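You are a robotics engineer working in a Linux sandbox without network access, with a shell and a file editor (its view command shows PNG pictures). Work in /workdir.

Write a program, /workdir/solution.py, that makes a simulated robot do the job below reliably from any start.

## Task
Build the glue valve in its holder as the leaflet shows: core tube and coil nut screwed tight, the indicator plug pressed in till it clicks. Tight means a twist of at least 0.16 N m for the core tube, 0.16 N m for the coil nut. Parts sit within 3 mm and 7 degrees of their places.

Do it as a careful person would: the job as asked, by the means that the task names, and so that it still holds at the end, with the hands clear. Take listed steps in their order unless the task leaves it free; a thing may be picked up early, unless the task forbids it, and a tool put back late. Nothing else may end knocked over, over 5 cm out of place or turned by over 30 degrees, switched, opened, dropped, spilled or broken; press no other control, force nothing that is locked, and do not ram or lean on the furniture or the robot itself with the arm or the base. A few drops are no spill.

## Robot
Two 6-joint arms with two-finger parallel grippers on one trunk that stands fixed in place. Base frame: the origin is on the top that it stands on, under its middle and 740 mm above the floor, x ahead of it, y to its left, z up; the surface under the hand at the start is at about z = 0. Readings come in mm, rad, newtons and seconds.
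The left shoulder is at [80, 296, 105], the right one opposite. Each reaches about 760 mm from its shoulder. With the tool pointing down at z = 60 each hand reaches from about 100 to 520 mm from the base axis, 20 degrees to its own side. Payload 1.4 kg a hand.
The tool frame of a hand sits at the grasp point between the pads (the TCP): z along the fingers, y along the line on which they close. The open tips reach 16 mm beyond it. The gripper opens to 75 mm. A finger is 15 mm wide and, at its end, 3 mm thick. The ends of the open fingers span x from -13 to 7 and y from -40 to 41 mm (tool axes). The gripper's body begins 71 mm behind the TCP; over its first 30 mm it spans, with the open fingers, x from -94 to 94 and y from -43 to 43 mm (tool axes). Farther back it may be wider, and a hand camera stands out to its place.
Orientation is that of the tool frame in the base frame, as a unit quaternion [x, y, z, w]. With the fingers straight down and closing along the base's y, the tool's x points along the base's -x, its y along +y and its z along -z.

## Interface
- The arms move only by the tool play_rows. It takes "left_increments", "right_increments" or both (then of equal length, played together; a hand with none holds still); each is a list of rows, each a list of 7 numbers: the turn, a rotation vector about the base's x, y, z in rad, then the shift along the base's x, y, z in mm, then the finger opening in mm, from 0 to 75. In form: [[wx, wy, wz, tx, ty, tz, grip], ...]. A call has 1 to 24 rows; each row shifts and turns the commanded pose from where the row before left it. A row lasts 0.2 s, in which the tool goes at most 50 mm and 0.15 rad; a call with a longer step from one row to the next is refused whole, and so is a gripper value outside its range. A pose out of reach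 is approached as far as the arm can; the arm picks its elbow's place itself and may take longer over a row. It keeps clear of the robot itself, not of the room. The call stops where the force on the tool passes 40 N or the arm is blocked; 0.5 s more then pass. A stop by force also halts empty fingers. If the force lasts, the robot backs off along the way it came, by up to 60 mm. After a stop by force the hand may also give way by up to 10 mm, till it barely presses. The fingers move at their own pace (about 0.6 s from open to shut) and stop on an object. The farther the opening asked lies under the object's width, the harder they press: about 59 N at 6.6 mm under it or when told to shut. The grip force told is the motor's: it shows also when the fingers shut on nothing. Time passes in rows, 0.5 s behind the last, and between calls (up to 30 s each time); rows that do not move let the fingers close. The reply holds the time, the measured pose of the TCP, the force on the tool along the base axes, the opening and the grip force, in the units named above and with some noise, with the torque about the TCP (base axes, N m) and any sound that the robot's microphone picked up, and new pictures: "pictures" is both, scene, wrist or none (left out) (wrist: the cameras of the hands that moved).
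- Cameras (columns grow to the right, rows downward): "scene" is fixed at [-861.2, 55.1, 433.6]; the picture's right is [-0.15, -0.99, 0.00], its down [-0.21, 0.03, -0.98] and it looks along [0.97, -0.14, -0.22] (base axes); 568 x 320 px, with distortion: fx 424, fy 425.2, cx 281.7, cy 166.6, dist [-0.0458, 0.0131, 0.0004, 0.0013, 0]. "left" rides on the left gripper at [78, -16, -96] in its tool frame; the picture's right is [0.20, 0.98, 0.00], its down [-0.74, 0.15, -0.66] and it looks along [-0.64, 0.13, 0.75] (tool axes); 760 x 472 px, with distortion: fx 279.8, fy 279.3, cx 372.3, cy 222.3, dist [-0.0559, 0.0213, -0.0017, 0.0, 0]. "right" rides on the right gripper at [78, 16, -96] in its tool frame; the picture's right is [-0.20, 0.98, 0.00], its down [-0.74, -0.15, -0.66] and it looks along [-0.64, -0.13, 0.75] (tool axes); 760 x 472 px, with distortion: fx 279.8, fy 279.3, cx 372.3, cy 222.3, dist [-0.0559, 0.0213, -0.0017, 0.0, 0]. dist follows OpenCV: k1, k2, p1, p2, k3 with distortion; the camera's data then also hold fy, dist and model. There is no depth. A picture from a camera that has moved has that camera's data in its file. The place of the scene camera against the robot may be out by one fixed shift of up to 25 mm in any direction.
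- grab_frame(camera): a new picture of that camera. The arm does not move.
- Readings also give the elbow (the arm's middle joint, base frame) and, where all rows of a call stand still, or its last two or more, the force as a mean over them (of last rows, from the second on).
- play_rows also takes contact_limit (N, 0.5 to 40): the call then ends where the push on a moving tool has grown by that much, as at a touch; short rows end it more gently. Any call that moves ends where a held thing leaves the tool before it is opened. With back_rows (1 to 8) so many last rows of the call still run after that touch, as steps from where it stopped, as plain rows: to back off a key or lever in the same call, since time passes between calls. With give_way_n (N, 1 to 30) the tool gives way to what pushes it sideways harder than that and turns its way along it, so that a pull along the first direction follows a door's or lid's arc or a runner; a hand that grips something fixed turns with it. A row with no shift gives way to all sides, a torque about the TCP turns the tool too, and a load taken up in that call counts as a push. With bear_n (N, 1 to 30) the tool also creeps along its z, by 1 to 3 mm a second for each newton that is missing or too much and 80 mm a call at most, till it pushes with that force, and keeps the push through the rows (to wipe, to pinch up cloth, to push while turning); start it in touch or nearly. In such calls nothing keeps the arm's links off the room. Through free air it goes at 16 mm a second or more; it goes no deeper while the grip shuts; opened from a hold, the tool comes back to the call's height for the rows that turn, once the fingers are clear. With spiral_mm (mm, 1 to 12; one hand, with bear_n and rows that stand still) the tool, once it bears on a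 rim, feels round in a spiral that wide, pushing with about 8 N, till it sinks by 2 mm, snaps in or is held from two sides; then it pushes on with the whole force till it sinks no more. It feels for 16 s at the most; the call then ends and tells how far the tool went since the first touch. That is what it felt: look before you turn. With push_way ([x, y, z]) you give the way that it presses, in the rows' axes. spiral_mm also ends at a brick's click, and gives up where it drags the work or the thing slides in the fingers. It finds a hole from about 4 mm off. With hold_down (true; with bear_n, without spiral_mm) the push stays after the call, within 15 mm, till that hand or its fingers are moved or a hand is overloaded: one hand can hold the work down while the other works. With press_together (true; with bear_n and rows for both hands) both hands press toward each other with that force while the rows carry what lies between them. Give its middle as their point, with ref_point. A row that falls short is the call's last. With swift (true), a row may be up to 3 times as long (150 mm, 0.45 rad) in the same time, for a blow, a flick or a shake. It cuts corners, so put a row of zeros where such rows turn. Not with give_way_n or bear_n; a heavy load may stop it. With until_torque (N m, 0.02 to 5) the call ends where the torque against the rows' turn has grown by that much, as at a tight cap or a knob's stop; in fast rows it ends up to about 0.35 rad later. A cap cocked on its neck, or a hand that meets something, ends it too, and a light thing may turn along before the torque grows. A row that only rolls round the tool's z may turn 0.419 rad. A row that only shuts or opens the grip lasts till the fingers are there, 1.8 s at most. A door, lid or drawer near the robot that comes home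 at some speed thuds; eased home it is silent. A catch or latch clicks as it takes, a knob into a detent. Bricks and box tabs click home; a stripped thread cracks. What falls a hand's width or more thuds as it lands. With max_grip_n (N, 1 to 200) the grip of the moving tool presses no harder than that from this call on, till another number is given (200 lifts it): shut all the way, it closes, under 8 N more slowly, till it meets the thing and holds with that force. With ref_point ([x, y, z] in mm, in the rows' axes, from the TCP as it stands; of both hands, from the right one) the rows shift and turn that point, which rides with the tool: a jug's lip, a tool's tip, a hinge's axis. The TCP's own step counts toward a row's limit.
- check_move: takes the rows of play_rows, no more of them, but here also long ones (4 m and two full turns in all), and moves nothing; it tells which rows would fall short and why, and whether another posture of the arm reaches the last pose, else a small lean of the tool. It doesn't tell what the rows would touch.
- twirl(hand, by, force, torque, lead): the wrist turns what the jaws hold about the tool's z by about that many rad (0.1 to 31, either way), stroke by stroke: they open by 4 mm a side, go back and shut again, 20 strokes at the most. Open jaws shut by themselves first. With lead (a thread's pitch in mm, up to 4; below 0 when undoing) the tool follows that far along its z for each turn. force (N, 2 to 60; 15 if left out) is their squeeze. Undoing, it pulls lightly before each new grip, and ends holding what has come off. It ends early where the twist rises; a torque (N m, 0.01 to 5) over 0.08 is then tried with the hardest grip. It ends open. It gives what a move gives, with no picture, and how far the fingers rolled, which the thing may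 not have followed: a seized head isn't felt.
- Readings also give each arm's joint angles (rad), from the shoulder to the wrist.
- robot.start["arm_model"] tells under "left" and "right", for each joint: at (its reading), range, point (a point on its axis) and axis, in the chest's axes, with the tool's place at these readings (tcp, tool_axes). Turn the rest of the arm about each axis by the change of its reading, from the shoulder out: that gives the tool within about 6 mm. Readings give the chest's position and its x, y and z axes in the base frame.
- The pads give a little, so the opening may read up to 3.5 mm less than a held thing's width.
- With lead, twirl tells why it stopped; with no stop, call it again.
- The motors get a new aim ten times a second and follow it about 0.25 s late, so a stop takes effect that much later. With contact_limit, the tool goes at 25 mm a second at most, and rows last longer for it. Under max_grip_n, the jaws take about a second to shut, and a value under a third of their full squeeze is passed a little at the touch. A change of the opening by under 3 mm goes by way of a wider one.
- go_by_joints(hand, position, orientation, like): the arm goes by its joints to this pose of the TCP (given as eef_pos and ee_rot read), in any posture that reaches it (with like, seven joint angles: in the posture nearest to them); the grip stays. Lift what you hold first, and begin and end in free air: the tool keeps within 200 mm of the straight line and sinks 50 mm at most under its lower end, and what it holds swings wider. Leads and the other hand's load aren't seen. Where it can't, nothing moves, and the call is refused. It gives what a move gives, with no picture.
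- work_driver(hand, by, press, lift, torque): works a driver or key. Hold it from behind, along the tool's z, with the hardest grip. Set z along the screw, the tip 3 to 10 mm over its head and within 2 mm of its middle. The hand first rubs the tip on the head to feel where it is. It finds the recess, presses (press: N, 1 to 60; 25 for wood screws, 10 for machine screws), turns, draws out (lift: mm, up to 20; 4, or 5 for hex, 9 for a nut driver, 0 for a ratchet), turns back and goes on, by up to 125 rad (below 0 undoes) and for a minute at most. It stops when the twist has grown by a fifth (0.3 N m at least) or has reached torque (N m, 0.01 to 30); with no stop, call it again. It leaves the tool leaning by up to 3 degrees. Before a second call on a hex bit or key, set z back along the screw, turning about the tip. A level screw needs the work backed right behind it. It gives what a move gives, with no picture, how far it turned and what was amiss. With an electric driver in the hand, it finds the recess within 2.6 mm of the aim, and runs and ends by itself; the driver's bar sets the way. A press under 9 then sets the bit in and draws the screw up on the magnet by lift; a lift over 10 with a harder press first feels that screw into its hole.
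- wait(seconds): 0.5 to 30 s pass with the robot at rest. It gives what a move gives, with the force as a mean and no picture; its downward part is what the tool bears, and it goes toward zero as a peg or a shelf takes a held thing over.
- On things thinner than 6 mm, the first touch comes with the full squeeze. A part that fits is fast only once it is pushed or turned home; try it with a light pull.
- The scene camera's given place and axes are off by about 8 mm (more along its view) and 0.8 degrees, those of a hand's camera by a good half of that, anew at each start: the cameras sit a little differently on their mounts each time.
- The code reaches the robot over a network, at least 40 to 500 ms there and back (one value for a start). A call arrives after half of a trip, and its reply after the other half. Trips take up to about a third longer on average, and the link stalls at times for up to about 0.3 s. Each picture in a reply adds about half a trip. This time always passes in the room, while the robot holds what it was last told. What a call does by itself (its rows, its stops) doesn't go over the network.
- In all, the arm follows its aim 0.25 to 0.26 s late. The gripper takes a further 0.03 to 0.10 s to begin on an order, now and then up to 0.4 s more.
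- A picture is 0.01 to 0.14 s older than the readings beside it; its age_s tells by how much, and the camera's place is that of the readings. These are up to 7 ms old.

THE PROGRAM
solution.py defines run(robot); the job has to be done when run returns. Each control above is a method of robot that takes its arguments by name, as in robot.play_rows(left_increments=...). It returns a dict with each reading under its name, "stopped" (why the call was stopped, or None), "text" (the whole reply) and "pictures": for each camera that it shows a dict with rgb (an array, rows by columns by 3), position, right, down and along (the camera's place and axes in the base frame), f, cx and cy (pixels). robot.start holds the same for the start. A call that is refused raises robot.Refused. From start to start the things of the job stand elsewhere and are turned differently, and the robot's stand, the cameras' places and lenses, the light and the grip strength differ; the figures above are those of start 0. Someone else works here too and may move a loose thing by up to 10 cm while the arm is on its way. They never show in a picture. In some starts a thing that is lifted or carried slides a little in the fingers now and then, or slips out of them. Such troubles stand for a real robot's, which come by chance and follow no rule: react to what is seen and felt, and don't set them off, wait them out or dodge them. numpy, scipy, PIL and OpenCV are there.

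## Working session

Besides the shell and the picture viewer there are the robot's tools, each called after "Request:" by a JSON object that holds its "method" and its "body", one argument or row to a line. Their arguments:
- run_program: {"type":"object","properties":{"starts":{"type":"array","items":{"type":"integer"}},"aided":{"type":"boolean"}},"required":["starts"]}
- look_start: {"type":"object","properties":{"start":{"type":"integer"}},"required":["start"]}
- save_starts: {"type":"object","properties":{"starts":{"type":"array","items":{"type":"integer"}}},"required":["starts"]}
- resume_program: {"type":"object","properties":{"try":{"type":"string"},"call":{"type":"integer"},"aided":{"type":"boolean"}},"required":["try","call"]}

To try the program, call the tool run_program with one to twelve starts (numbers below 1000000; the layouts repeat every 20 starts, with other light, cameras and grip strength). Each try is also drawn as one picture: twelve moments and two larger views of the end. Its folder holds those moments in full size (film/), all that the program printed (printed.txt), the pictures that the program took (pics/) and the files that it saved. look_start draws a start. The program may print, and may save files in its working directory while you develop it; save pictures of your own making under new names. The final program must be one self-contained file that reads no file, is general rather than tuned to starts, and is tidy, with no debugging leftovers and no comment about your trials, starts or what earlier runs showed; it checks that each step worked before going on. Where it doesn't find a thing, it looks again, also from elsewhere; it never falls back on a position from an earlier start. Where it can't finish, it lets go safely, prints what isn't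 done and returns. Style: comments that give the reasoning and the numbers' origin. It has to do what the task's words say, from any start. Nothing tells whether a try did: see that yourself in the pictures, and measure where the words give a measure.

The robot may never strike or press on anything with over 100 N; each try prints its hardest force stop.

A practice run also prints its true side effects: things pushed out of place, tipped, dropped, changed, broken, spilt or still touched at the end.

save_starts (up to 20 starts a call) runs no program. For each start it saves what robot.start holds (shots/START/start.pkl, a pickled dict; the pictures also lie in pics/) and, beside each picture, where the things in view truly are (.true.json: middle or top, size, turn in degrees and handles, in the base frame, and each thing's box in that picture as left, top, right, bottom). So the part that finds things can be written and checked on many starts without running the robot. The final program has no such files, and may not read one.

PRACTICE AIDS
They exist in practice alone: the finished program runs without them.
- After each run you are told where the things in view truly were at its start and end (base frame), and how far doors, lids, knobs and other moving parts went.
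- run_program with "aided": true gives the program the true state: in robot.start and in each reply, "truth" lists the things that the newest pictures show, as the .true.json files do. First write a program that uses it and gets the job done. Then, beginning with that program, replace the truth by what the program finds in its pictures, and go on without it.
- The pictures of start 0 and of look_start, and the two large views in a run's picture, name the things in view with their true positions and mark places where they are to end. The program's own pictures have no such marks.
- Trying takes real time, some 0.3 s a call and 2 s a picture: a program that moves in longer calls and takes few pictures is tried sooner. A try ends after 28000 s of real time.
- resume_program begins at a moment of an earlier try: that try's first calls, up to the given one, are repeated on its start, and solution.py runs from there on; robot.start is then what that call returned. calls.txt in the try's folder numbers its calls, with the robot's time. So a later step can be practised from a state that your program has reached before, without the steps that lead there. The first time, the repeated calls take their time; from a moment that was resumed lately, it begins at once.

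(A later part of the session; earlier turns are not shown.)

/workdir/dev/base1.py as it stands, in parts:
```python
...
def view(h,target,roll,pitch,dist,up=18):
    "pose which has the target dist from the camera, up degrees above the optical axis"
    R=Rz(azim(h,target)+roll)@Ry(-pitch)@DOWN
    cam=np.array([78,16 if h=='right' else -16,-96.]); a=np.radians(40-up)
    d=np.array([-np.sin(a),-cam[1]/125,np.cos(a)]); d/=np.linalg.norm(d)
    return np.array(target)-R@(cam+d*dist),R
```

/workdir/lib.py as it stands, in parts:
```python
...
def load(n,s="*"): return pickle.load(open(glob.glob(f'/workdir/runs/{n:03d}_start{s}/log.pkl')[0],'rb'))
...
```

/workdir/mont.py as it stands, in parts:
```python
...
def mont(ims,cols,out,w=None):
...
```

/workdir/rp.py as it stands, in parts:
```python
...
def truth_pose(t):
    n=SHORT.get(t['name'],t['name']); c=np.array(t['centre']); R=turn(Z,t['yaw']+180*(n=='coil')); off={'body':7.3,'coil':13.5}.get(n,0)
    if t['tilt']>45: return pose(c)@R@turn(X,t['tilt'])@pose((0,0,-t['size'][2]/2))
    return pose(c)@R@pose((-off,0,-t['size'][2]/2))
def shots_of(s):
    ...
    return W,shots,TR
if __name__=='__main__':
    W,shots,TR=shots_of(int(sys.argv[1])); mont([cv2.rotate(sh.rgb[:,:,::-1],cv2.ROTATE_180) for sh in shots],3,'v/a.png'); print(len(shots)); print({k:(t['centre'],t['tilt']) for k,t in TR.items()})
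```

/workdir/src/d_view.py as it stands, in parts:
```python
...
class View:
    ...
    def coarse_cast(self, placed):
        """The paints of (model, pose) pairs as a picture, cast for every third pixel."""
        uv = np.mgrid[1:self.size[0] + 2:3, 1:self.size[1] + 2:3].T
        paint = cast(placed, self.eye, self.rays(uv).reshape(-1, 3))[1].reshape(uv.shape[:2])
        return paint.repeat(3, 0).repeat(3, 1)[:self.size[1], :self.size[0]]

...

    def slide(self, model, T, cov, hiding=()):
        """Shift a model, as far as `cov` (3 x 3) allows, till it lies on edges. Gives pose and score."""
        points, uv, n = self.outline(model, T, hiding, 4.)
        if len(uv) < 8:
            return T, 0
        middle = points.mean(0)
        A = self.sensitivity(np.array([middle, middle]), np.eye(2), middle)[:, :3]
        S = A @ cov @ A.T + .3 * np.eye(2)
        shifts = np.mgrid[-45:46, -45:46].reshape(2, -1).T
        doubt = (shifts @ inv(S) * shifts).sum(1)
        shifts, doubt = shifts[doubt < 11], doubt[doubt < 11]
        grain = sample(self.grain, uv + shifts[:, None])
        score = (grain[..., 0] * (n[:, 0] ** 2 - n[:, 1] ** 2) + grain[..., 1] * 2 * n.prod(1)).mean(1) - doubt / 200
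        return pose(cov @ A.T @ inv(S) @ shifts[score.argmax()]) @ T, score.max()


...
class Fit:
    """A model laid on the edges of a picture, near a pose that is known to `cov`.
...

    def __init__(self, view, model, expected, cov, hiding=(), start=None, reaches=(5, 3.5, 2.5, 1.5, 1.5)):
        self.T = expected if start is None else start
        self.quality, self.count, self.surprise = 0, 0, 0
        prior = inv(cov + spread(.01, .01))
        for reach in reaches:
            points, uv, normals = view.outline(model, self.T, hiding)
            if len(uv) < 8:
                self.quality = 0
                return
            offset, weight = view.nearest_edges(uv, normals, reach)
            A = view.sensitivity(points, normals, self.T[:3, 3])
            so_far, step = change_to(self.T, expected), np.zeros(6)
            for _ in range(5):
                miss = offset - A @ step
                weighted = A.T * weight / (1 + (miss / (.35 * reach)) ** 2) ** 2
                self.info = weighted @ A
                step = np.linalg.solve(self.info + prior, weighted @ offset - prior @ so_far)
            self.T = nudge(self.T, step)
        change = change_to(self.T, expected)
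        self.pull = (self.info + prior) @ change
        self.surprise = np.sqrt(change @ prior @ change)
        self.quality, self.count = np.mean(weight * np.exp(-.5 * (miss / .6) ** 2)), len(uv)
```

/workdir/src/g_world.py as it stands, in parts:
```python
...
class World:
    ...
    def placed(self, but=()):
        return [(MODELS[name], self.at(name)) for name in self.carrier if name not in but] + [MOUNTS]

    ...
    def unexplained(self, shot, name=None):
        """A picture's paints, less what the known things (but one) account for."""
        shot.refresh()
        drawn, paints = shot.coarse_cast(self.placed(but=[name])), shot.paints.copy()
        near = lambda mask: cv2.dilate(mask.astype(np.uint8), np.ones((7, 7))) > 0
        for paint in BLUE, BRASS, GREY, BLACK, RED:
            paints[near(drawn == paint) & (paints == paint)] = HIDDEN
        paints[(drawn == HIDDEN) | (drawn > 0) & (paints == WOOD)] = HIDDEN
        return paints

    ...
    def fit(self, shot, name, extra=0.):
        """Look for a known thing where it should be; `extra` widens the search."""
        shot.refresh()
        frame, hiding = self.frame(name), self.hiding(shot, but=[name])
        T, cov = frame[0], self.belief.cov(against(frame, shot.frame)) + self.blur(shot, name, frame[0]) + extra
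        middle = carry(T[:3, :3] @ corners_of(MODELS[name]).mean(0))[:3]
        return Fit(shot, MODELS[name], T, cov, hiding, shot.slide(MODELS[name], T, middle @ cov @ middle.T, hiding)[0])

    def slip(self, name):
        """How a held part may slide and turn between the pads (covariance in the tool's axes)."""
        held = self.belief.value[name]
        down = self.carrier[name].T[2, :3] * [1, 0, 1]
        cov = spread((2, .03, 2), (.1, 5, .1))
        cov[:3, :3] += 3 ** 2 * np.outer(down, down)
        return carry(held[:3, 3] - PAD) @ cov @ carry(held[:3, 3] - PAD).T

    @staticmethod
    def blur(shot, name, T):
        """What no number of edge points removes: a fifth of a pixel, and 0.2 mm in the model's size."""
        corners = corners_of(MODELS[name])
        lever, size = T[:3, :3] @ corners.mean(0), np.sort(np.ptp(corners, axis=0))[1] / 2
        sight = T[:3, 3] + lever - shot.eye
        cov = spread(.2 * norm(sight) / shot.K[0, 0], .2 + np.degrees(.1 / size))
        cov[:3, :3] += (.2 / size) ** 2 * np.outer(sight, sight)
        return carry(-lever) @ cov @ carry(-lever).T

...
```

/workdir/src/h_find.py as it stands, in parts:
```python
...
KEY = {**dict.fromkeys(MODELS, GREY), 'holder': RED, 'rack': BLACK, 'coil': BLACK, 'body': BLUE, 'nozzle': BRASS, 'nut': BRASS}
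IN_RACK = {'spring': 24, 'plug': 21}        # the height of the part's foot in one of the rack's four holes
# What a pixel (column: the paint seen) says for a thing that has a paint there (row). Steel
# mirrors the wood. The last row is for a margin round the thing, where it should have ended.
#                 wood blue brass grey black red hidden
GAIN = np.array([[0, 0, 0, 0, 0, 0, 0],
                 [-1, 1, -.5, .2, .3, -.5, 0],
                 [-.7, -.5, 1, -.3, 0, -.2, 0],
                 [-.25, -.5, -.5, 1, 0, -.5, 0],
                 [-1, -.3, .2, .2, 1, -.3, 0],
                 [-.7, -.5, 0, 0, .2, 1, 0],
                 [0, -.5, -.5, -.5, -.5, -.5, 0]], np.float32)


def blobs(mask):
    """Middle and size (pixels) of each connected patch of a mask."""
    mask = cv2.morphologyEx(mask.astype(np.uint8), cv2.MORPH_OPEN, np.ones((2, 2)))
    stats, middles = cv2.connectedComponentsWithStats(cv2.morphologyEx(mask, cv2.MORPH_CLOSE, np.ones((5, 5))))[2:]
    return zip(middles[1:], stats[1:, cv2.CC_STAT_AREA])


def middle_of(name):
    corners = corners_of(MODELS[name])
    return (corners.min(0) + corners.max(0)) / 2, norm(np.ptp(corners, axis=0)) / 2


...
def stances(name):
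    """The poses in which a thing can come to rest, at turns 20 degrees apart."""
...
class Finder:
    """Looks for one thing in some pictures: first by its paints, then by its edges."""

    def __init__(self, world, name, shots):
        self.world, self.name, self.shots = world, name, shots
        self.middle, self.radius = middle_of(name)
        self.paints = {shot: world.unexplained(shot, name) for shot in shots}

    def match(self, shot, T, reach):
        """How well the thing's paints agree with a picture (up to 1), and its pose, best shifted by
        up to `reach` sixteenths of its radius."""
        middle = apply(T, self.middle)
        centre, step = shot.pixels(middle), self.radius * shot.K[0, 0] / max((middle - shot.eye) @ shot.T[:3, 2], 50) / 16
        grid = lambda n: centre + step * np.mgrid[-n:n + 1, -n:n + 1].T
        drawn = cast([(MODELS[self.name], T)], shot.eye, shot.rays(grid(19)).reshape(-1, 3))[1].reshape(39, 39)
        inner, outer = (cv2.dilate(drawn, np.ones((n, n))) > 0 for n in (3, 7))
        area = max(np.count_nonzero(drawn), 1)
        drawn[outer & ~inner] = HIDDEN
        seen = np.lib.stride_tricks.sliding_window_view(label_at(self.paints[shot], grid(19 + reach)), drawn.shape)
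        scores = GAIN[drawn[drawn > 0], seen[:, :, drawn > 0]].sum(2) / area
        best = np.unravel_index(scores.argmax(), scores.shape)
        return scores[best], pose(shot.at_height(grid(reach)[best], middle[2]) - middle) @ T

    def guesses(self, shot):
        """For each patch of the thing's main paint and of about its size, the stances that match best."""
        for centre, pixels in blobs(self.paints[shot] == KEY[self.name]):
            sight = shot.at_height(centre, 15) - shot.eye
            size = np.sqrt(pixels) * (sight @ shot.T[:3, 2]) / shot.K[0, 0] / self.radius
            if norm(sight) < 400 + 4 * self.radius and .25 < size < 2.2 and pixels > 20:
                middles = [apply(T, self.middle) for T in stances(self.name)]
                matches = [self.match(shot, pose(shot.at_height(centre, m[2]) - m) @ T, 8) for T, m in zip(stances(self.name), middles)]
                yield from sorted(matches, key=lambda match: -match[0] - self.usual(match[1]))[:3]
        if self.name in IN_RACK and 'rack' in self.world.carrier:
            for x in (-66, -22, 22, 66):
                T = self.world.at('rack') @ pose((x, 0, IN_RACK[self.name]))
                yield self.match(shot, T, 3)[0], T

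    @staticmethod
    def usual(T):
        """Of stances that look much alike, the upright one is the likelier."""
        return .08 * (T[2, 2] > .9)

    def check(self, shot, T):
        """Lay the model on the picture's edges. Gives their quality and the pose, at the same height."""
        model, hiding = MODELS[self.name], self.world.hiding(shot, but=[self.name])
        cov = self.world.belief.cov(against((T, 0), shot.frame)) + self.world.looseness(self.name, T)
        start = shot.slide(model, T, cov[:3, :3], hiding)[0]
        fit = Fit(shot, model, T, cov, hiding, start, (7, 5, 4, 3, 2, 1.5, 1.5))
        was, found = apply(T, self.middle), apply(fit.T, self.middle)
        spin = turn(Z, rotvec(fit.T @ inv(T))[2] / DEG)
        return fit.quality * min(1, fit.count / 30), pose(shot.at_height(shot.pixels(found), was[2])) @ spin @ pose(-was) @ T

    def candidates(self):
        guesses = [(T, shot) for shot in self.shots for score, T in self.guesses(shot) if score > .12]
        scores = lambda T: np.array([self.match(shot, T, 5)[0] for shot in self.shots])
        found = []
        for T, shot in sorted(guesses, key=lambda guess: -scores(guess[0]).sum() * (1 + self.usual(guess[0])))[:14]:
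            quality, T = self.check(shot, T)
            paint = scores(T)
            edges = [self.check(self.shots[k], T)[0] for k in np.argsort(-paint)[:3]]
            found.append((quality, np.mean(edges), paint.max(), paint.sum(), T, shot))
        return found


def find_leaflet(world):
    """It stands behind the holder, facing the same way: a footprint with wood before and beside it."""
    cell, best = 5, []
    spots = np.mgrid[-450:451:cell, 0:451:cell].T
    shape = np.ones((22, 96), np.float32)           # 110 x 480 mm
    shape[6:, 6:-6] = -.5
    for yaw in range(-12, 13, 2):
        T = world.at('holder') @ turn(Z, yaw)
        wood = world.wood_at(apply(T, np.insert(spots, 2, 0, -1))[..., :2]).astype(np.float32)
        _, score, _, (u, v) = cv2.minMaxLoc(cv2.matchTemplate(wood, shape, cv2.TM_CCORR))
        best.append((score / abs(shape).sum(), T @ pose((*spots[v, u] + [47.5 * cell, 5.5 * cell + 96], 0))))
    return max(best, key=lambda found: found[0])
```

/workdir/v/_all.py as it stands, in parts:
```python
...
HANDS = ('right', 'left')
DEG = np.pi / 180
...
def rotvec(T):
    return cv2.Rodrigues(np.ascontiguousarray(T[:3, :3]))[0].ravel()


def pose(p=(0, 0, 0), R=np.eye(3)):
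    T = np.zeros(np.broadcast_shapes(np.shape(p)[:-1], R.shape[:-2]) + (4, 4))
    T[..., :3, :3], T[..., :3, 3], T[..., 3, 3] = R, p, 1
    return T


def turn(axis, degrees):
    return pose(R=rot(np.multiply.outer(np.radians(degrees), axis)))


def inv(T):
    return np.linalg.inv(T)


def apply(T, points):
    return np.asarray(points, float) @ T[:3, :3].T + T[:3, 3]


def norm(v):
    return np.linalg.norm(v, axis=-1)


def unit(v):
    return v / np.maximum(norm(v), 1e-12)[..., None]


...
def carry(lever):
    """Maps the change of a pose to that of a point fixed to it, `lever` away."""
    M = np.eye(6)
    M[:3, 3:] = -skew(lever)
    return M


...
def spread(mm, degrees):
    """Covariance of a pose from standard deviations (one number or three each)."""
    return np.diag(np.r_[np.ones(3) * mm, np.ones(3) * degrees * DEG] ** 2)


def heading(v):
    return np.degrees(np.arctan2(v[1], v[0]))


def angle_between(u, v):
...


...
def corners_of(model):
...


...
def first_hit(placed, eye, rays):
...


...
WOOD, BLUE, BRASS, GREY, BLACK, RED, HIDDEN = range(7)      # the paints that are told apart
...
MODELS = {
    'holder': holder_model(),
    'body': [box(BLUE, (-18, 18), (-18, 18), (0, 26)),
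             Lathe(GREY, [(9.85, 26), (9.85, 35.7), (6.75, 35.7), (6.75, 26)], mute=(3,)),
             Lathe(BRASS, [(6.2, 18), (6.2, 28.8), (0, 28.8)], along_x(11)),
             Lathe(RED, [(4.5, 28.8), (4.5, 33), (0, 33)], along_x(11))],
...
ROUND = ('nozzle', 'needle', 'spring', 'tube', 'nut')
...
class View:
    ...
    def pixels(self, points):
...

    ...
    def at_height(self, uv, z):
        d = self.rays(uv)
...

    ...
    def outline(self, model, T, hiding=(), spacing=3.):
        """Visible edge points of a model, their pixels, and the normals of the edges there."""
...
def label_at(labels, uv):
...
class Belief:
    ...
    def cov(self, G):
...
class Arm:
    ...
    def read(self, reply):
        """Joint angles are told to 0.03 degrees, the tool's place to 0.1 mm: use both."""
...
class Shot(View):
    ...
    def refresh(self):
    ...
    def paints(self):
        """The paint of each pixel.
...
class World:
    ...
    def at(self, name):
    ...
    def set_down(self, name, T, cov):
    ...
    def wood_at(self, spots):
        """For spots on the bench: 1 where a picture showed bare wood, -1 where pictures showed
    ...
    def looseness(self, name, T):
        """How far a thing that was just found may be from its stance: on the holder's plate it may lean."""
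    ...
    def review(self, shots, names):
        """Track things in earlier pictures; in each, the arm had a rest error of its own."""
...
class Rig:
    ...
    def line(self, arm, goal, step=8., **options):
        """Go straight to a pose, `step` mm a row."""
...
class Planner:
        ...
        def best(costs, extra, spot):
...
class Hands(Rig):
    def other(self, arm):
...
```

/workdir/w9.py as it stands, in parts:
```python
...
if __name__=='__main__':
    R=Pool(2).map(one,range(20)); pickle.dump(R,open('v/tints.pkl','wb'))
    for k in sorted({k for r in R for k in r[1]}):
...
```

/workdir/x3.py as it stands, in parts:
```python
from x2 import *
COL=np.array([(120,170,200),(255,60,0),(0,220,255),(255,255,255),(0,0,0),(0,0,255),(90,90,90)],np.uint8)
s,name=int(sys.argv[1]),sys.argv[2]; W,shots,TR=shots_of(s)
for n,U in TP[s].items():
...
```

```bash
cd /workdir && python3 - <<'E'
s=open('src/h_find.py').read()
i=s.index("        inner, outer = "); j=s.index("        best = np.unravel_index")
s=s[:i]+'''        seen = label_at(self.paints[shot], grid(19 + reach))
        margin = cv2.dilate(drawn, np.ones((7, 7))).astype(bool) & ~cv2.dilate(drawn, np.ones((3, 3))).astype(bool)
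        terms = [(GAIN[paint], drawn == paint, drawn > 0) for paint in np.unique(drawn)[1:]] + [(GAIN[0], margin, margin)]
        scores = sum(cv2.matchTemplate(gain[seen], mask.astype(np.float32), cv2.TM_CCORR) / max(whole.sum(), 1) for gain, mask, whole in terms)
'''+s[j:]
s=s.replace('''The last row is for a margin round the thing, where it should have ended.''','''The first row is for a margin round the thing, where it should have ended.''')
s=s.replace('''GAIN = np.array([[0, 0, 0, 0, 0, 0, 0],''','''GAIN = np.array([[0, -1, -1, -1, -1, -1, -.1],''').replace(''',
                 [0, -.5, -.5, -.5, -.5, -.5, 0]], np.float32)''','''], np.float32)''')
s=s.replace('''            sight = shot.at_height(centre, 15) - shot.eye
''','''            spot = shot.at_height(centre, 15)
            sight = spot - shot.eye
''').replace('''and .25 < size < 2.2 and pixels > 20:''','''and .25 < size < 2.2 and pixels > 20 and norm(spot[:2] - self.near) < self.within:''')
s=s.replace('''    def __init__(self, world, name, shots):
        self.world, self.name, self.shots = world, name, shots
''','''    def __init__(self, world, name, shots, near, within):
        self.world, self.name, self.shots, self.near, self.within = world, name, shots, near, within
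''')
i=s.index("    def candidates"); j=s.index("def find_leaflet")
s=s[:i]+'''    def alike(self, T, other):
        turned = angle_between(T[:3, 2], other[:3, 2]) if self.name in ROUND else norm(rotvec(T @ inv(other))) / DEG
        return turned < 25 and norm(apply(T, self.middle) - apply(other, self.middle)) < self.radius / 2

    def candidates(self):
        distinct, found = [], []
        guesses = [(score, T, shot) for shot in self.shots for score, T in self.guesses(shot) if score > .1]
        for _, T, shot in sorted(guesses, key=lambda guess: -guess[0]):
            if len(distinct) < 20 and not any(self.alike(T, other) for other, _ in distinct):
                distinct.append((T, shot))
        scores = lambda T: np.array([self.match(shot, T, 5)[0] for shot in self.shots])
        for T, shot in sorted(distinct, key=lambda guess: -scores(guess[0]).sum() * (1 + self.usual(guess[0])))[:6]:
            quality, T = self.check(shot, T)
            paint = scores(T)
            edges = [quality] + [self.check(self.shots[k], T)[0] for k in np.argsort(-paint)[:3] if paint[k] > .2 and self.shots[k] is not shot][:2]
            found.append((np.mean(edges) * paint.sum() * (1 + 2 * self.usual(T)), np.max(edges), paint.max(), paint.sum(), T, shot))
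        return sorted(found, key=lambda c: -c[0])


'''+s[j:]
open('src/h_find.py','w').write(s)
E
cat > x2.py <<'E'
from rp import *
from multiprocessing import Pool
TP={r[0]:r[2] for r in pickle.load(open('v/tints.pkl','rb'))}
def err(n,T,U):
    m=middle_of(n)[0]; d=norm(apply(T,m)-apply(U,m))
    if n in ROUND: a=angle_between(T[:3,2],U[:3,2])
    else:
        a=norm(rotvec(T@inv(U)))/DEG
        if n in('rack','plug'): a=min(a,norm(rotvec(T@turn(Z,180)@inv(U)))/DEG)
    return d,a
def one(s):
    cv2.setNumThreads(1); W,shots,TR=shots_of(s); t0=time.time(); W.shots=shots; out=f'{s}:'
    for n in ['holder','rack','plug','spring','body','coil','nut','nozzle','tube','needle']:
        C=Finder(W,n,shots,*(((300,0),600) if n=='holder' else (W.at('holder')[:2,3],450))).candidates(); U=TP[s][n] if n=='holder' else truth_pose(TR[n]) if n in TR else None
        if not C: out+=f' {n} NONE'; continue
        c=C[0]; T=c[4]
        if n=='holder':
            W.set_down(n,T,spread((30,30,.05),(.05,.05,8))); W.review(sorted(shots,key=lambda x:(x is not c[5],x.arm is not c[5].arm,norm(x.eye-T[:3,3]))),[n])
            sc,L=find_leaflet(W); W.set_down('leaflet',L,spread(1,1)); e=err('leaflet',L,truth_pose(TR['leaflet'])); out+=f' leaf {sc:.2f} {e[0]:.0f} {e[1]:.0f}'
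        else: W.set_down(n,T,W.looseness(n,T)); W.review(sorted(shots,key=lambda x:x is not c[5]),[n])
        e=err(n,W.at(n),U) if U is not None else (999,999); ratio=C[1][0]/c[0] if len(C)>1 else 0
        out+=f' |{n[:4]} {c[1]:.2f} {c[2]:.2f} {c[3]:.1f}'.replace('0.','.')+(f' BAD({e[0]:.0f},{e[1]:.0f},r{ratio:.2f})' if e[0]>20 or e[1]>10 else '')
    print(out,round(time.time()-t0),flush=True)
if __name__=='__main__': Pool(2).map(one,[int(a) for a in sys.argv[1:]] or range(20),1)
E
export OMP_NUM_THREADS=1 OPENBLAS_NUM_THREADS=1; time python3 x2.py
```

```text
1: leaf 0.88 10 1 |hold .66 .69 4.2 |rack .75 .78 4.6 |plug .79 .72 3.7 |spri .20 .70 4.4 BAD(176,90,r0.82) |body .64 .79 5.0 |coil .58 .82 4.8 |nut .65 .96 6.1 |nozz .74 .85 6.4 |tube .23 .75 4.0 BAD(682,100,r0.85) |need .56 .58 5.0 25
0: leaf 0.77 19 2 |hold .74 .70 4.0 |rack .88 .81 3.4 |plug .74 .81 4.4 |spri .55 .77 3.7 |body .76 .75 4.4 BAD(27,94,r1.00) |coil .66 .74 2.5 BAD(21,2,r0.77) |nut .70 .97 5.0 |nozz .73 .98 2.1 |tube .64 .68 1.8 |need .48 .47 1.6 BAD(392,21,r0.80) 26
2: leaf 0.77 10 1 |hold .58 .73 4.0 |rack .53 .76 5.1 |plug .79 .78 5.0 |spri .50 .73 3.2 |body .69 .80 4.7 |coil .51 .74 3.4 |nut .62 .98 6.6 |nozz .63 .94 5.2 |tube .54 .83 1.5 |need .47 .74 4.7 26
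3: leaf 0.69 14 0 |hold .61 .55 1.5 |rack .71 .70 5.1 |plug .73 .83 5.9 |spri .48 .84 6.2 |body .71 .83 3.3 |coil .60 .73 2.7 BAD(7,19,r0.80) |nut .56 .98 8.3 |nozz .64 .97 5.2 |tube .56 .55 1.7 |need .48 .70 2.1 28
4: leaf 0.70 9 1 |hold .69 .55 2.8 |rack .81 .85 6.7 |plug .78 .72 4.9 |spri .48 .76 5.9 |body .79 .77 4.5 |coil .61 .84 4.4 BAD(3,12,r0.87) |nut .66 .94 5.7 |nozz .74 .81 3.4 |tube .68 .57 1.0 |need .59 .55 3.2 27
5: leaf 0.77 17 2 |hold .63 .60 3.4 |rack .76 .86 4.0 |plug .84 .84 5.0 |spri .37 .78 4.5 BAD(384,90,r0.99) |body .77 .75 5.0 |coil .65 .81 5.9 |nut .65 .93 4.7 |nozz .70 1.00 6.2 |tube .63 .70 2.5 |need .36 .56 3.9 BAD(321,16,r0.93) 31
6: leaf 0.81 4 1 |hold .63 .68 4.9 |rack .78 .85 5.0 |plug .74 .79 4.0 |spri .54 .82 5.4 |body .73 .81 3.5 |coil .55 .70 4.0 |nut .66 .97 7.8 |nozz .70 .87 3.9 |tube .54 .76 .9 |need .37 .38 2.4 BAD(383,69,r0.69) 26
7: leaf 0.55 946 170 |hold .52 .46 2.1 BAD(2,180,r0.94) |rack .69 .70 6.0 |plug .71 .70 3.7 |spri .45 .81 5.9 |body .55 .81 5.4 |coil .47 .75 5.7 |nut .58 .98 6.0 |nozz .63 .92 5.3 |tube .55 .65 3.0 |need .47 .65 2.5 32
8: leaf 0.68 33 12 |hold .54 .59 3.5 |rack .61 .80 4.7 |plug .62 .75 3.7 BAD(15,11,r0.48) |spri .23 .58 3.3 BAD(137,90,r0.92) |body .61 .74 5.1 |coil .61 .79 5.8 |nut .64 .97 6.9 |nozz .34 .32 .3 BAD(458,90,r-0.00) |tube .35 .72 4.1 BAD(120,100,r0.95) |need .29 .66 2.6 BAD(392,36,r0.79) 27
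9: leaf 0.84 25 1 |hold .71 .46 1.6 |rack .75 .77 4.0 |plug .76 .72 2.9 |spri .42 .65 4.1 BAD(111,90,r0.64) |body .58 .75 5.0 |coil .59 .75 4.7 |nut .66 .99 7.3 |nozz .71 .97 5.6 |tube .58 .75 2.5 |need .00 .07 -.9 BAD(254,105,rnan) 23
10: leaf 0.77 26 1 |hold .71 .64 3.1 |rack .77 .84 6.5 |plug .82 .79 7.0 |spri .53 .78 3.4 |body .70 .82 2.4 |coil .68 .83 3.2 |nut .72 .98 6.2 |nozz .46 .63 2.7 |tube .41 .62 4.3 BAD(324,100,r0.97) |need .62 .76 4.7 26
11: leaf 0.83 5 0 |hold .59 .57 4.1 |rack .69 .79 4.6 |plug .71 .75 3.4 |spri .47 .70 3.1 |body .55 .85 6.7 |coil .44 .69 5.4 |nut .57 .96 5.3 |nozz .65 .94 6.6 |tube .50 .85 2.5 |need .40 .62 2.8 21
12: leaf 0.81 9 0 |hold .76 .76 4.3 |rack .83 .88 3.5 |plug .77 .79 5.5 |spri .25 .83 1.4 BAD(168,90,r0.88) |body .76 .81 4.3 |coil .72 .74 5.9 |nut .63 .63 .5 BAD(15,90,r0.65) |nozz .75 .92 4.7 |tube .58 .55 1.0 |need .39 .53 2.4 BAD(512,70,r0.95) 27
13: leaf 0.68 22 2 |hold .67 .67 4.2 |rack .63 .70 2.3 |plug .78 .80 2.9 |spri .41 .68 3.6 BAD(186,90,r0.98) |body .72 .78 5.3 BAD(8,94,r0.91) |coil .64 .75 2.7 |nut .58 .98 6.6 |nozz .64 .73 .6 |tube .38 .49 2.7 BAD(103,100,r0.89) |need .33 .60 2.8 BAD(123,49,r0.87) 30
14: leaf 0.77 3 1 |hold .69 .68 3.6 |rack .83 .84 6.3 |plug .83 .83 4.3 |spri .54 .79 4.7 |body .69 .81 7.3 |coil .70 .79 2.2 |nut .72 .97 7.1 |nozz .71 .89 6.4 |tube .67 .78 3.4 |need .57 .56 2.1 29
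15: leaf 0.81 4 2 |hold .65 .58 2.2 |rack .71 .76 6.0 |plug .79 .77 5.7 |spri .54 .79 6.6 |body .66 .79 5.7 |coil .62 .78 .9 |nut .66 .96 5.9 |nozz .67 .95 5.7 |tube .52 .69 3.6 |need .51 .61 2.8 BAD(5,10,r0.58) 27
16: leaf 0.86 12 2 |hold .68 .64 3.8 |rack .77 .86 6.7 |plug .80 .84 6.9 |spri .32 .84 4.6 BAD(310,90,r0.58) |body .70 .81 3.4 |coil .64 .75 1.3 |nut .61 .97 5.6 |nozz .74 .95 1.7 |tube .62 .59 2.7 |need .35 .48 1.6 BAD(334,170,r0.74) 29
17: leaf 0.85 10 0 |hold .65 .68 3.8 |rack .77 .77 3.0 |plug .72 .85 2.8 |spri .56 .64 3.2 BAD(139,90,r0.89) |body .56 .77 3.8 |coil .56 .76 5.8 |nut .65 .99 7.3 |nozz .64 .94 3.3 |tube .57 .60 2.3 |need .40 .27 .7 27
18: leaf 0.78 7 1 |hold .69 .77 4.4 |rack .80 .91 4.1 |plug .78 .82 4.9 |spri .56 .76 3.7 |body .64 .76 .6 |coil .53 .77 4.7 |nut .67 .97 4.5 |nozz .74 .95 7.5 |tube .62 .79 1.3 |need .51 .70 2.8 30
19: leaf 0.78 12 3 |hold .68 .59 2.3 |rack .72 .58 4.3 |plug .62 .58 4.0 |spri .51 .70 5.5 |body .73 .82 5.1 |coil .63 .82 6.6 |nut .65 .98 6.6 |nozz .69 .92 5.7 |tube .60 .69 1.4 |need .60 .71 3.8 32/workdir/x2.py:21: RuntimeWarning: invalid value encountered in scalar divide
  e=err(n,W.at(n),U) if U is not None else (999,999); ratio=C[1][0]/c[0] if len(C)>1 else 0

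real	4m42.094s
user	9m12.691s
sys	0m1.861s
```

```bash
cd /workdir && python3 - <<'E'
s=open('x2.py').read()
s=s.replace("        out+=f' |{n[:4]}","""        if e[0]>30 or e[1]>30:
            sh=c[5]; sh.refresh(); m=apply(T,middle_of(n)[0]); u=sh.pixels(m).astype(int); r=45; ims=[]
            for im in (sh.rgb[:,:,::-1].copy(),COL[F.paints[sh]]):
                im=cv2.resize(cv2.copyMakeBorder(im,99,99,99,99,0)[max(u[1]+99-r,0):u[1]+99+r,max(u[0]+99-r,0):u[0]+99+r],(180,180),interpolation=cv2.INTER_NEAREST)
                for p in ((sh.outline(MODELS[n],T)[1]-u+r+.5)*2).astype(int): cv2.circle(im,tuple(map(int,p)),0,(0,255,0))
                ims.append(cv2.rotate(im,cv2.ROTATE_180))
            im=np.hstack(ims); cv2.putText(im,f'{s} {n} {m[0]:.0f},{m[1]:.0f}',(2,12),0,.45,(255,0,255),1); cv2.imwrite(f'v/bad_{s:02d}_{n}.png',im)
        out+=f' |{n[:4]}""")
s=s.replace("C=Finder(W,n,shots,*(((300,0),600) if n=='holder' else (W.at('holder')[:2,3],450))).candidates()","F=Finder(W,n,shots,*(((300,0),600) if n=='holder' else (W.at('holder')[:2,3],450))); C=F.candidates()")
s=s.replace("def err(","COL=np.array([(120,170,200),(255,60,0),(0,220,255),(255,255,255),(0,0,0),(0,0,255),(90,90,90)],np.uint8)\ndef err(")
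s=s.replace("if __name__=='__main__': Pool(2).map(one,[int(a) for a in sys.argv[1:]] or range(20),1)","""if __name__=='__main__':
    os.system('rm -f v/bad_*'); Pool(2).map(one,[int(a) for a in sys.argv[1:]] or range(20),1)
    if B:=sorted(glob.glob('v/bad_*')): mont(B,4,'v/a.png')""")
open('x2.py','w').write(s)
E
export OMP_NUM_THREADS=1 OPENBLAS_NUM_THREADS=1; time python3 x2.py 0 1 5 6 8 9 12 13 >/dev/null
```

```text
/workdir/x2.py:22: RuntimeWarning: invalid value encountered in scalar divide
  e=err(n,W.at(n),U) if U is not None else (999,999); ratio=C[1][0]/c[0] if len(C)>1 else 0

real	2m43.293s
user	4m44.038s
sys	0m1.517s
```

View /workdir/v/a.png

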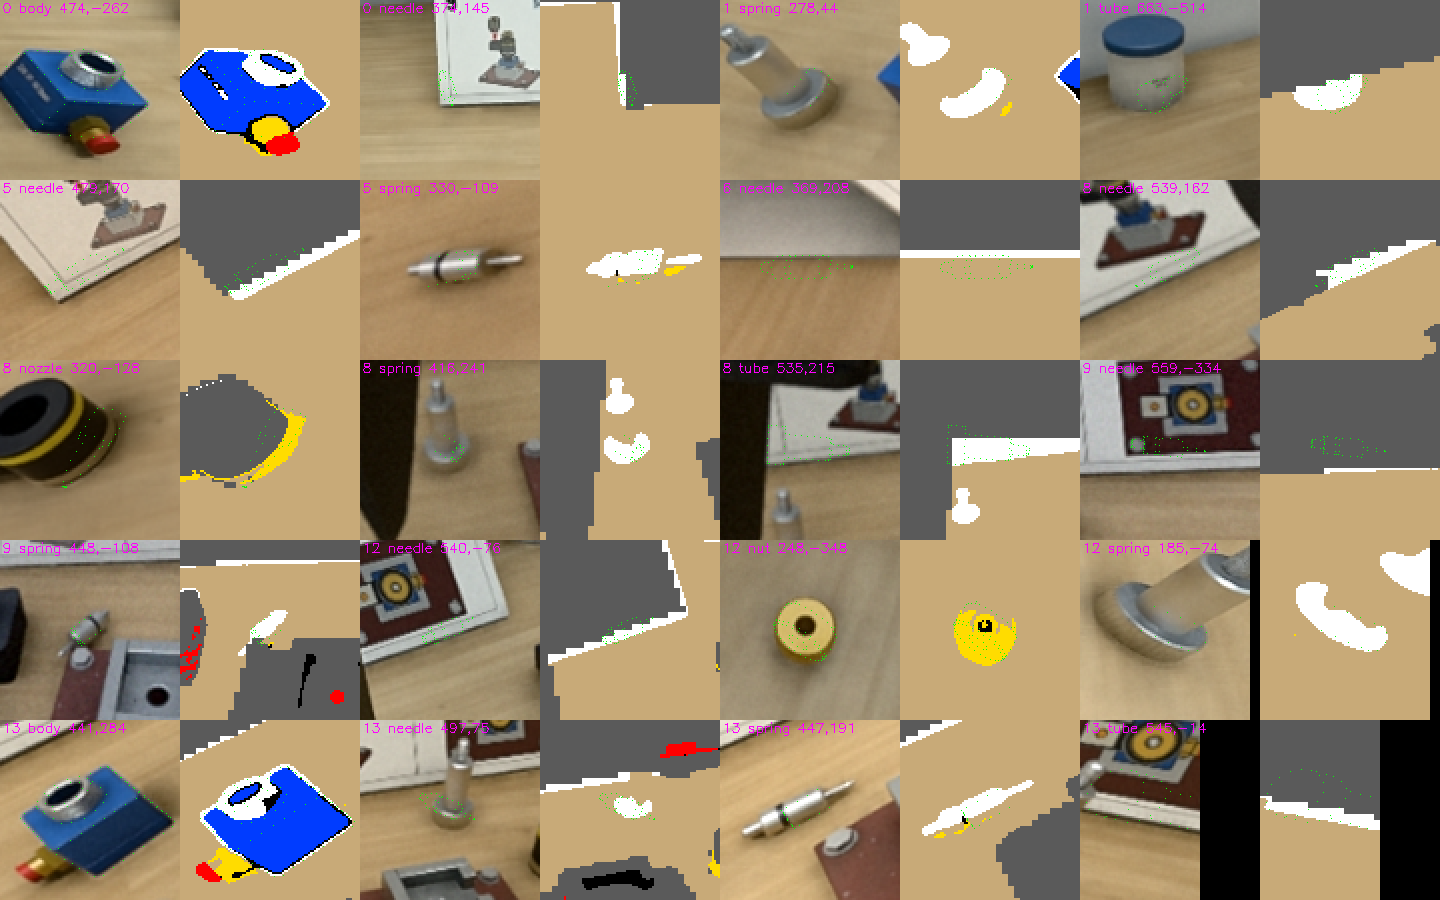

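```bash
cd /workdir && python3 - <<'E'
s=open('src/g_world.py').read()
s=s.replace("shot.coarse_cast(self.placed(but=[name])), shot.paints.copy()","shot.coarse_cast(self.placed(but=[name, 'leaflet'])), shot.paints.copy()")
s=s.replace("""        return Fit(shot, MODELS[name], T, cov, hiding, shot.slide(MODELS[name], T, middle @ cov @ middle.T, hiding)[0])""","""        return Fit(shot, MODELS[name], T, cov, hiding)""").replace("""        middle = carry(T[:3, :3] @ corners_of(MODELS[name]).mean(0))[:3]
""","")
s=s.replace("""        for paint in BLUE, BRASS, GREY, BLACK, RED:
            paints[near(drawn == paint) & (paints == paint)] = HIDDEN
        paints[(drawn == HIDDEN) | (drawn > 0) & (paints == WOOD)] = HIDDEN
""","""        for paint in BLUE, BRASS, GREY, BLACK, RED:
            paints[near(drawn == paint) & (paints == paint)] = HIDDEN
        paints[(drawn == HIDDEN) | (drawn > 0) & (paints == WOOD)] = HIDDEN
""")
open('src/g_world.py','w').write(s)
s=open('src/d_view.py').read()
s=s.replace('''    def __init__(self, view, model, expected, cov, hiding=(), start=None, reaches=(5, 3.5, 2.5, 1.5, 1.5)):
        self.T = expected if start is None else start
''','''    def __init__(self, view, model, expected, cov, hiding):
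        middle = carry(expected[:3, :3] @ corners_of(model).mean(0))[:3]
        self.T = view.slide(model, expected, middle @ cov @ middle.T, hiding)
''').replace("        for reach in reaches:","        for reach in (7, 5) * int(cov[5, 5] > (6 * DEG) ** 2) + (5, 3.5, 2.5, 1.5, 1.5):      # pixels")
s=s.replace("def slide(self, model, T, cov, hiding=()):","def slide(self, model, T, cov, hiding):").replace(" till it lies on edges. Gives pose and score."," till it lies on edges.").replace("            return T, 0\n","            return T\n").replace("@ T, score.max()","@ T")
open('src/d_view.py','w').write(s)
s=open('src/h_find.py').read()
s=s.replace('''        start = shot.slide(model, T, cov[:3, :3], hiding)[0]
        fit = Fit(shot, model, T, cov, hiding, start, (7, 5, 4, 3, 2, 1.5, 1.5))
''','''        fit = Fit(shot, model, T, cov, hiding)
''')
i=s.index("        terms = "); j=s.index("        best = np.unravel_index")
s=s[:i]+'''        mean = lambda paint, mask: cv2.matchTemplate(GAIN[paint][seen], mask.astype(np.float32), cv2.TM_CCORR) / max(mask.sum(), 1)
        weights = np.sqrt(np.bincount(drawn[drawn > 0]))        # small patches, like the red inlet, tell the turn
        scores = mean(0, margin) + sum(mean(paint, drawn == paint) * w / weights.sum() for paint, w in enumerate(weights) if w)
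'''+s[j:]
i=s.index("    def guesses"); j=s.index("    @staticmethod\n    def usual")
s=s[:i]+'''    def guesses(self, shot):
        """For each patch of the thing's main paint and of about its size, the stances that match best."""
        leaflet = [(MODELS[name], self.world.at(name)) for name in self.world.carrier if name == 'leaflet']
        for centre, pixels in blobs(self.paints[shot] == KEY[self.name]):
            spot = shot.at_height(centre, 15)
            sight = spot - shot.eye
            size = np.sqrt(pixels) * (sight @ shot.T[:3, 2]) / shot.K[0, 0] / self.radius
            within = min(400 + 4 * self.radius, first_hit(leaflet, shot.eye, unit(sight)[None])[0])
            if norm(sight) < within and .25 < size < 2.2 and pixels > 20 and norm(spot[:2] - self.near) < self.within:
                poses = [pose(shot.at_height(centre, m[2]) - m) @ T for T in stances(self.name) for m in [apply(T, self.middle)]
                         if self.name != 'holder' or T[:3, 1] @ spot > 0]           # its lettering faces the worker
                yield from sorted((self.match(shot, T, 8) for T in poses), key=lambda match: -match[0] - self.usual(match[1]))[:3]

    def seats(self):
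        """The holes of the rack in which the thing seems to stand."""
        for x in (-66, -22, 22, 66) if self.name in IN_RACK and 'rack' in self.world.carrier else ():
            T = self.world.at('rack') @ pose((x, 0, IN_RACK[self.name]))
            yield from ((score, T, shot) for shot in self.shots if (score := self.match(shot, T, 5)[0]) > .5)

'''+s[j:]
s=s.replace("        guesses = [(score, T, shot) for shot","        guesses = list(self.seats()) or [(score, T, shot) for shot")
s=s.replace('''            quality, T = self.check(shot, T)
            paint''','''            if T[2, 3] < 20 or T[2, 2] < .9:
                middle = pose(apply(T, self.middle))
                T = max((self.match(shot, middle @ spin @ inv(middle) @ T, 3) for spin in turn(Z, range(-15, 16, 5))), key=lambda match: match[0])[1]
            quality, T = self.check(shot, T)
            paint''')
open('src/h_find.py','w').write(s)
s=open('x2.py').read().replace("['holder','rack','plug','spring','body','coil','nut','nozzle','tube','needle']","['holder','rack','plug','spring','body','coil','nut','nozzle','tube','needle']")
open('x2.py','w').write(s)
E
export OMP_NUM_THREADS=1 OPENBLAS_NUM_THREADS=1; time python3 x2.py 2>&1 | sed 's/|\(hold\|rack\|plug\|body\|coil\|nut\) [^B|]*|/|/g;s/|\(hold\|rack\|plug\|body\|coil\|nut\) [^B|]*|/|/g'
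```

```text
0: leaf 0.77 19 1 |spri .55 .77 3.7 |body .80 .74 3.9 BAD(27,94,r0.88) |coil .66 .78 2.7 BAD(21,2,r0.43) |nozz .72 .98 2.0 |tube .65 .68 1.8 |need .63 .76 1.1 19
1: leaf 0.88 10 1 |plug .46 .59 1.3 BAD(43,14,r1.00) |spri .49 .70 1.1 |nozz .72 .84 6.5 |tube .65 .45 2.6 |need .53 .54 4.3 28
2: leaf 0.65 32 4 |spri .50 .76 2.9 |nozz .65 .97 5.2 |tube .57 .83 1.5 |need .47 .64 4.1 21
3: leaf 0.69 14 0 |spri .49 .84 6.2 |nozz .69 .97 5.2 |tube .34 .55 3.0 BAD(69,100,r0.52) |need .20 .42 2.8 BAD(430,97,r0.96) 24
4: leaf 0.70 9 1 |spri .53 .74 5.9 |coil .61 .86 4.6 BAD(3,12,r0.82) |nozz .63 .66 2.5 |tube .67 .57 1.0 |need .59 .42 2.4 21
5: leaf 0.77 17 2 |spri .71 .73 1.8 |nozz .71 1.00 6.2 |tube .62 .71 2.5 |need .59 .56 3.6 24
6: leaf 0.81 4 1 |spri .54 .82 5.4 |nozz .68 .84 3.6 |tube .54 .76 .9 |need .57 .28 .9 BAD(18,20,r0.99) 22
7: leaf 0.71 3 2 |spri .44 .78 5.8 |nozz .59 .88 5.2 |tube .55 .64 3.1 |need .46 .49 2.0 28
8: leaf 0.68 37 12 |spri .47 .82 4.4 |nozz .24 .28 .3 BAD(415,90,r0.14) |tube .53 .63 2.9 |need .44 .67 .2 25
9: leaf 0.84 25 1 |plug .47 .55 1.0 BAD(48,2,r1.00) |spri .52 .71 1.9 |nozz .69 .97 5.6 |tube .58 .75 2.5 |need .56 .47 2.5 24
10: leaf 0.83 5 1 |spri .53 .78 3.2 |nozz .59 .67 2.4 |tube .61 .59 2.5 |need .62 .66 4.1 23
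11: leaf 0.81 5 0 |spri .48 .70 3.0 |nut .65 .97 5.5 BAD(4,180,r0.97) |nozz .67 .94 6.6 |tube .50 .85 2.5 |need .37 .56 2.4 20
/workdir/x2.py:22: RuntimeWarning: invalid value encountered in scalar divide
  e=err(n,W.at(n),U) if U is not None else (999,999); ratio=C[1][0]/c[0] if len(C)>1 else 0
12: leaf 0.82 9 0 |spri .70 .74 4.3 |nut .60 .63 .4 BAD(15,90,r0.89) |nozz .75 .94 4.7 |tube .57 .80 2.1 |need .00 .39 -.6 BAD(132,163,rnan) 21
13: leaf 0.68 22 2 |spri .73 .76 2.2 |nozz .63 .73 .6 |tube .29 .50 2.8 BAD(64,100,r0.41) |need .58 .58 3.7 25
14: leaf 0.76 6 1 |spri .54 .80 4.7 |nozz .71 .88 6.3 |tube .65 .78 3.5 |need .56 .48 1.6 22
15: leaf 0.83 4 1 |spri .54 .78 6.6 |nozz .68 .96 6.0 |tube .52 .70 3.7 |need .55 .64 2.8 20
16: leaf 0.86 12 2 |spri .53 .74 6.2 |nozz .75 .93 1.8 |tube .60 .60 2.6 |need .40 .71 3.7 20
17: leaf 0.84 10 0 |spri .66 .85 1.4 |nozz .63 .92 3.2 |tube .58 .60 2.3 |need .40 .65 3.1 24
18: leaf 0.78 7 1 |spri .56 .76 3.7 |nozz .74 .96 7.5 |tube .62 .79 1.3 |need .53 .58 2.3 21
19: leaf 0.79 12 3 |plug .29 .40 -.0 BAD(267,90,r3.67) |spri .50 .69 5.4 |nozz .71 .92 5.7 |tube .26 .46 1.4 BAD(645,100,r0.02) |need .59 .57 3.3 27
real	4m9.608s
user	7m37.387s
sys	0m2.091s
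```

View /workdir/v/a.png

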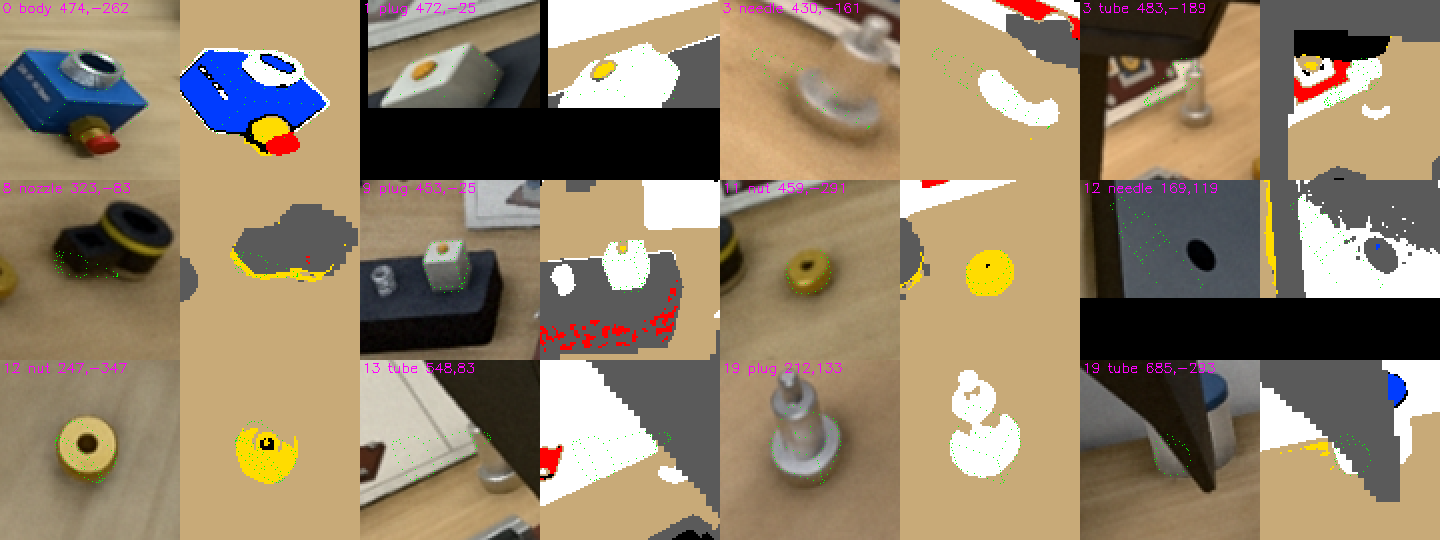

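```bash
cd /workdir && cat > x5.py <<'E'
from x2 import *
ims=[]
for s in map(int,sys.argv[1:]):
    W,shots,TR=shots_of(s); W.shots=shots; n='holder'
    C=Finder(W,n,shots,(300,0),600).candidates(); c=C[0]; T=c[4]; print(s,'cand',T[:3,3],heading(T[:,0]),shots.index(c[5]),'TP',TP[s][n][:3,3],heading(TP[s][n][:,0]))
    W.set_down(n,T,spread((30,30,.05),(.05,.05,8))); W.review(sorted(shots,key=lambda x:(x is not c[5],x.arm is not c[5].arm,norm(x.eye-T[:3,3]))),[n])
    print([(k,round(sh.seen[n].quality,2),round(sh.seen[n].surprise,1)) for k,sh in enumerate(shots) if n in sh.seen]); T=W.at(n); print(T[:3,3],heading(T[:,0]),{h:W.belief.value[h,'errors'][:6]/DEG for h in HANDS})
    for sh in shots: sh.refresh()
    g=np.mgrid[900:-100:-2.5,700:-700:-2.5].transpose(1,2,0); w=W.wood_at(g); im=np.array([(90,90,90),(120,170,200),(255,255,255)],np.uint8)[w.astype(int)]
    P=lambda p:(int((700-p[1])/2.5),int((900-p[0])/2.5))
    sc,L=find_leaflet(W)
    for U,col in((L,(0,0,255)),(truth_pose(TR['leaflet']),(0,200,0))):
        cv2.polylines(im,[np.array([P(p) for p in apply(U,[(-210,-96,0),(210,-96,0),(210,96,0),(-210,96,0)])])],True,col)
        cv2.line(im,P(apply(U,(-900,110,0))),P(apply(U,(900,110,0))),col)
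    for k,t in TR.items(): cv2.circle(im,P(t['centre']),3,(255,0,0)); cv2.putText(im,k[:6],P(t['centre']),0,.35,(255,0,0))
    cv2.putText(im,str(s),(5,20),0,.7,(0,0,255),2); ims.append(im)
mont(ims,3,'v/a.png')
E
python3 x5.py 8 0 2 12 3 13
```

```text
8 cand [405.65 141.85  -0.  ] -95.86158470258877 4 TP [368.87 131.3    0.  ] -89.89904958270223
[(1, np.float64(0.63), np.float64(2.3)), (2, np.float64(0.62), np.float64(1.0)), (3, np.float64(0.61), np.float64(2.1)), (4, np.float64(0.62), np.float64(1.6)), (6, np.float64(0.58), np.float64(1.1)), (7, np.float64(0.5), np.float64(1.5)), (8, np.float64(0.53), np.float64(0.8)), (9, np.float64(0.57), np.float64(1.1)), (10, np.float64(0.55), np.float64(2.0)), (11, np.float64(0.6), np.float64(0.6))]
[367.73 133.08  -0.  ] -89.68657402707618 {'right': array([ 1.22, -0.3 , -0.97,  1.55,  0.91, -4.34]), 'left': array([ 0.51, -1.01, -0.3 ,  1.9 , -0.11,  0.16])}
0 cand [ 382.96 -134.66    0.  ] -46.48143104231577 8 TP [ 394.41 -130.79   -0.  ] -43.495062222240136
[(0, np.float64(0.71), np.float64(1.9)), (1, np.float64(0.66), np.float64(1.9)), (2, np.float64(0.7), np.float64(1.6)), (3, np.float64(0.7), np.float64(0.8)), (4, np.float64(0.68), np.float64(0.7)), (5, np.float64(0.85), np.float64(1.2)), (7, np.float64(0.67), np.float64(1.7)), (8, np.float64(0.75), np.float64(1.1)), (9, np.float64(0.75), np.float64(1.0)), (10, np.float64(0.66), np.float64(1.3))]
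[ 396.87 -129.95   -0.  ] -43.512834376213505 {'right': array([ 1.1 , -0.16, -1.7 , -2.54, -0.44, -0.18]), 'left': array([ 2.26, -0.19, -0.82,  0.6 ,  1.91, -0.69])}
2 cand [370.86 147.03   0.  ] -85.4066312911026 6 TP [380.62 131.97  -0.  ] -90.10547337789151
[(1, np.float64(0.52), np.float64(1.6)), (2, np.float64(0.54), np.float64(0.9)), (3, np.float64(0.54), np.float64(1.4)), (4, np.float64(0.55), np.float64(1.8)), (6, np.float64(0.58), np.float64(1.5)), (7, np.float64(0.56), np.float64(2.2)), (8, np.float64(0.53), np.float64(1.2)), (9, np.float64(0.59), np.float64(0.9)), (10, np.float64(0.57), np.float64(2.3)), (11, np.float64(0.61), np.float64(1.7))]
[382.36 133.74  -0.  ] -89.88234561105429 {'right': array([-0.83, -0.27, -1.8 ,  0.11, -2.2 , -0.13]), 'left': array([ 0.17, -0.4 , -1.32, -0.75,  0.21,  4.19])}
12 cand [316.04 -56.39  -0.  ] -44.62017467907531 3 TP [306.07 -62.4    0.01] -45.20582649516063
[(0, np.float64(0.63), np.float64(1.8)), (1, np.float64(0.76), np.float64(2.4)), (2, np.float64(0.65), np.float64(1.4)), (3, np.float64(0.66), np.float64(0.8)), (4, np.float64(0.76), np.float64(1.1)), (7, np.float64(0.68), np.float64(0.8)), (8, np.float64(0.78), np.float64(1.8)), (9, np.float64(0.72), np.float64(2.5)), (10, np.float64(0.67), np.float64(0.9))]
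[313.77 -74.74  -0.  ] -47.10044969270709 {'right': array([-2.06, -0.19, -0.44,  1.76, -0.89,  0.3 ]), 'left': array([-1.99, -0.48, -1.32, -2.18, -1.75, -0.92])}
3 cand [310.71  -8.51  -0.  ] -88.18273803246599 10 TP [331.75 -19.69  -0.01] -90.13029476098937
[(0, np.float64(0.56), np.float64(1.7)), (1, np.float64(0.54), np.float64(2.0)), (2, np.float64(0.53), np.float64(2.3)), (3, np.float64(0.53), np.float64(0.9)), (4, np.float64(0.51), np.float64(2.7)), (6, np.float64(0.78), np.float64(0.9)), (7, np.float64(0.56), np.float64(1.6)), (8, np.float64(0.56), np.float64(1.8)), (9, np.float64(0.61), np.float64(0.7)), (10, np.float64(0.61), np.float64(2.2))]
[334.6  -19.46  -0.  ] -90.13582366762564 {'right': array([-0.06,  0.34, -2.04, -1.06, -1.32, -3.48]), 'left': array([-0.49, -0.2 , -1.89, -1.04, -1.09,  2.06])}
13 cand [376.26 132.58   0.  ] -87.7819207498188 6 TP [375.6  131.09   0.  ] -90.07541891858999
[(1, np.float64(0.49), np.float64(1.4)), (2, np.float64(0.51), np.float64(2.0)), (3, np.float64(0.51), np.float64(1.0)), (4, np.float64(0.52), np.float64(2.6)), (6, np.float64(0.67), np.float64(1.0)), (7, np.float64(0.61), np.float64(1.3)), (8, np.float64(0.63), np.float64(0.4)), (9, np.float64(0.66), np.float64(0.8)), (10, np.float64(0.63), np.float64(0.8)), (11, np.float64(0.73), np.float64(0.5))]
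[375.92 133.56  -0.  ] -89.80070298011331 {'right': array([-0.41, -0.64, -0.81,  0.85, -0.38,  2.43]), 'left': array([-0.04, -0.56, -0.88,  0.4 , -1.17,  1.74])}
```

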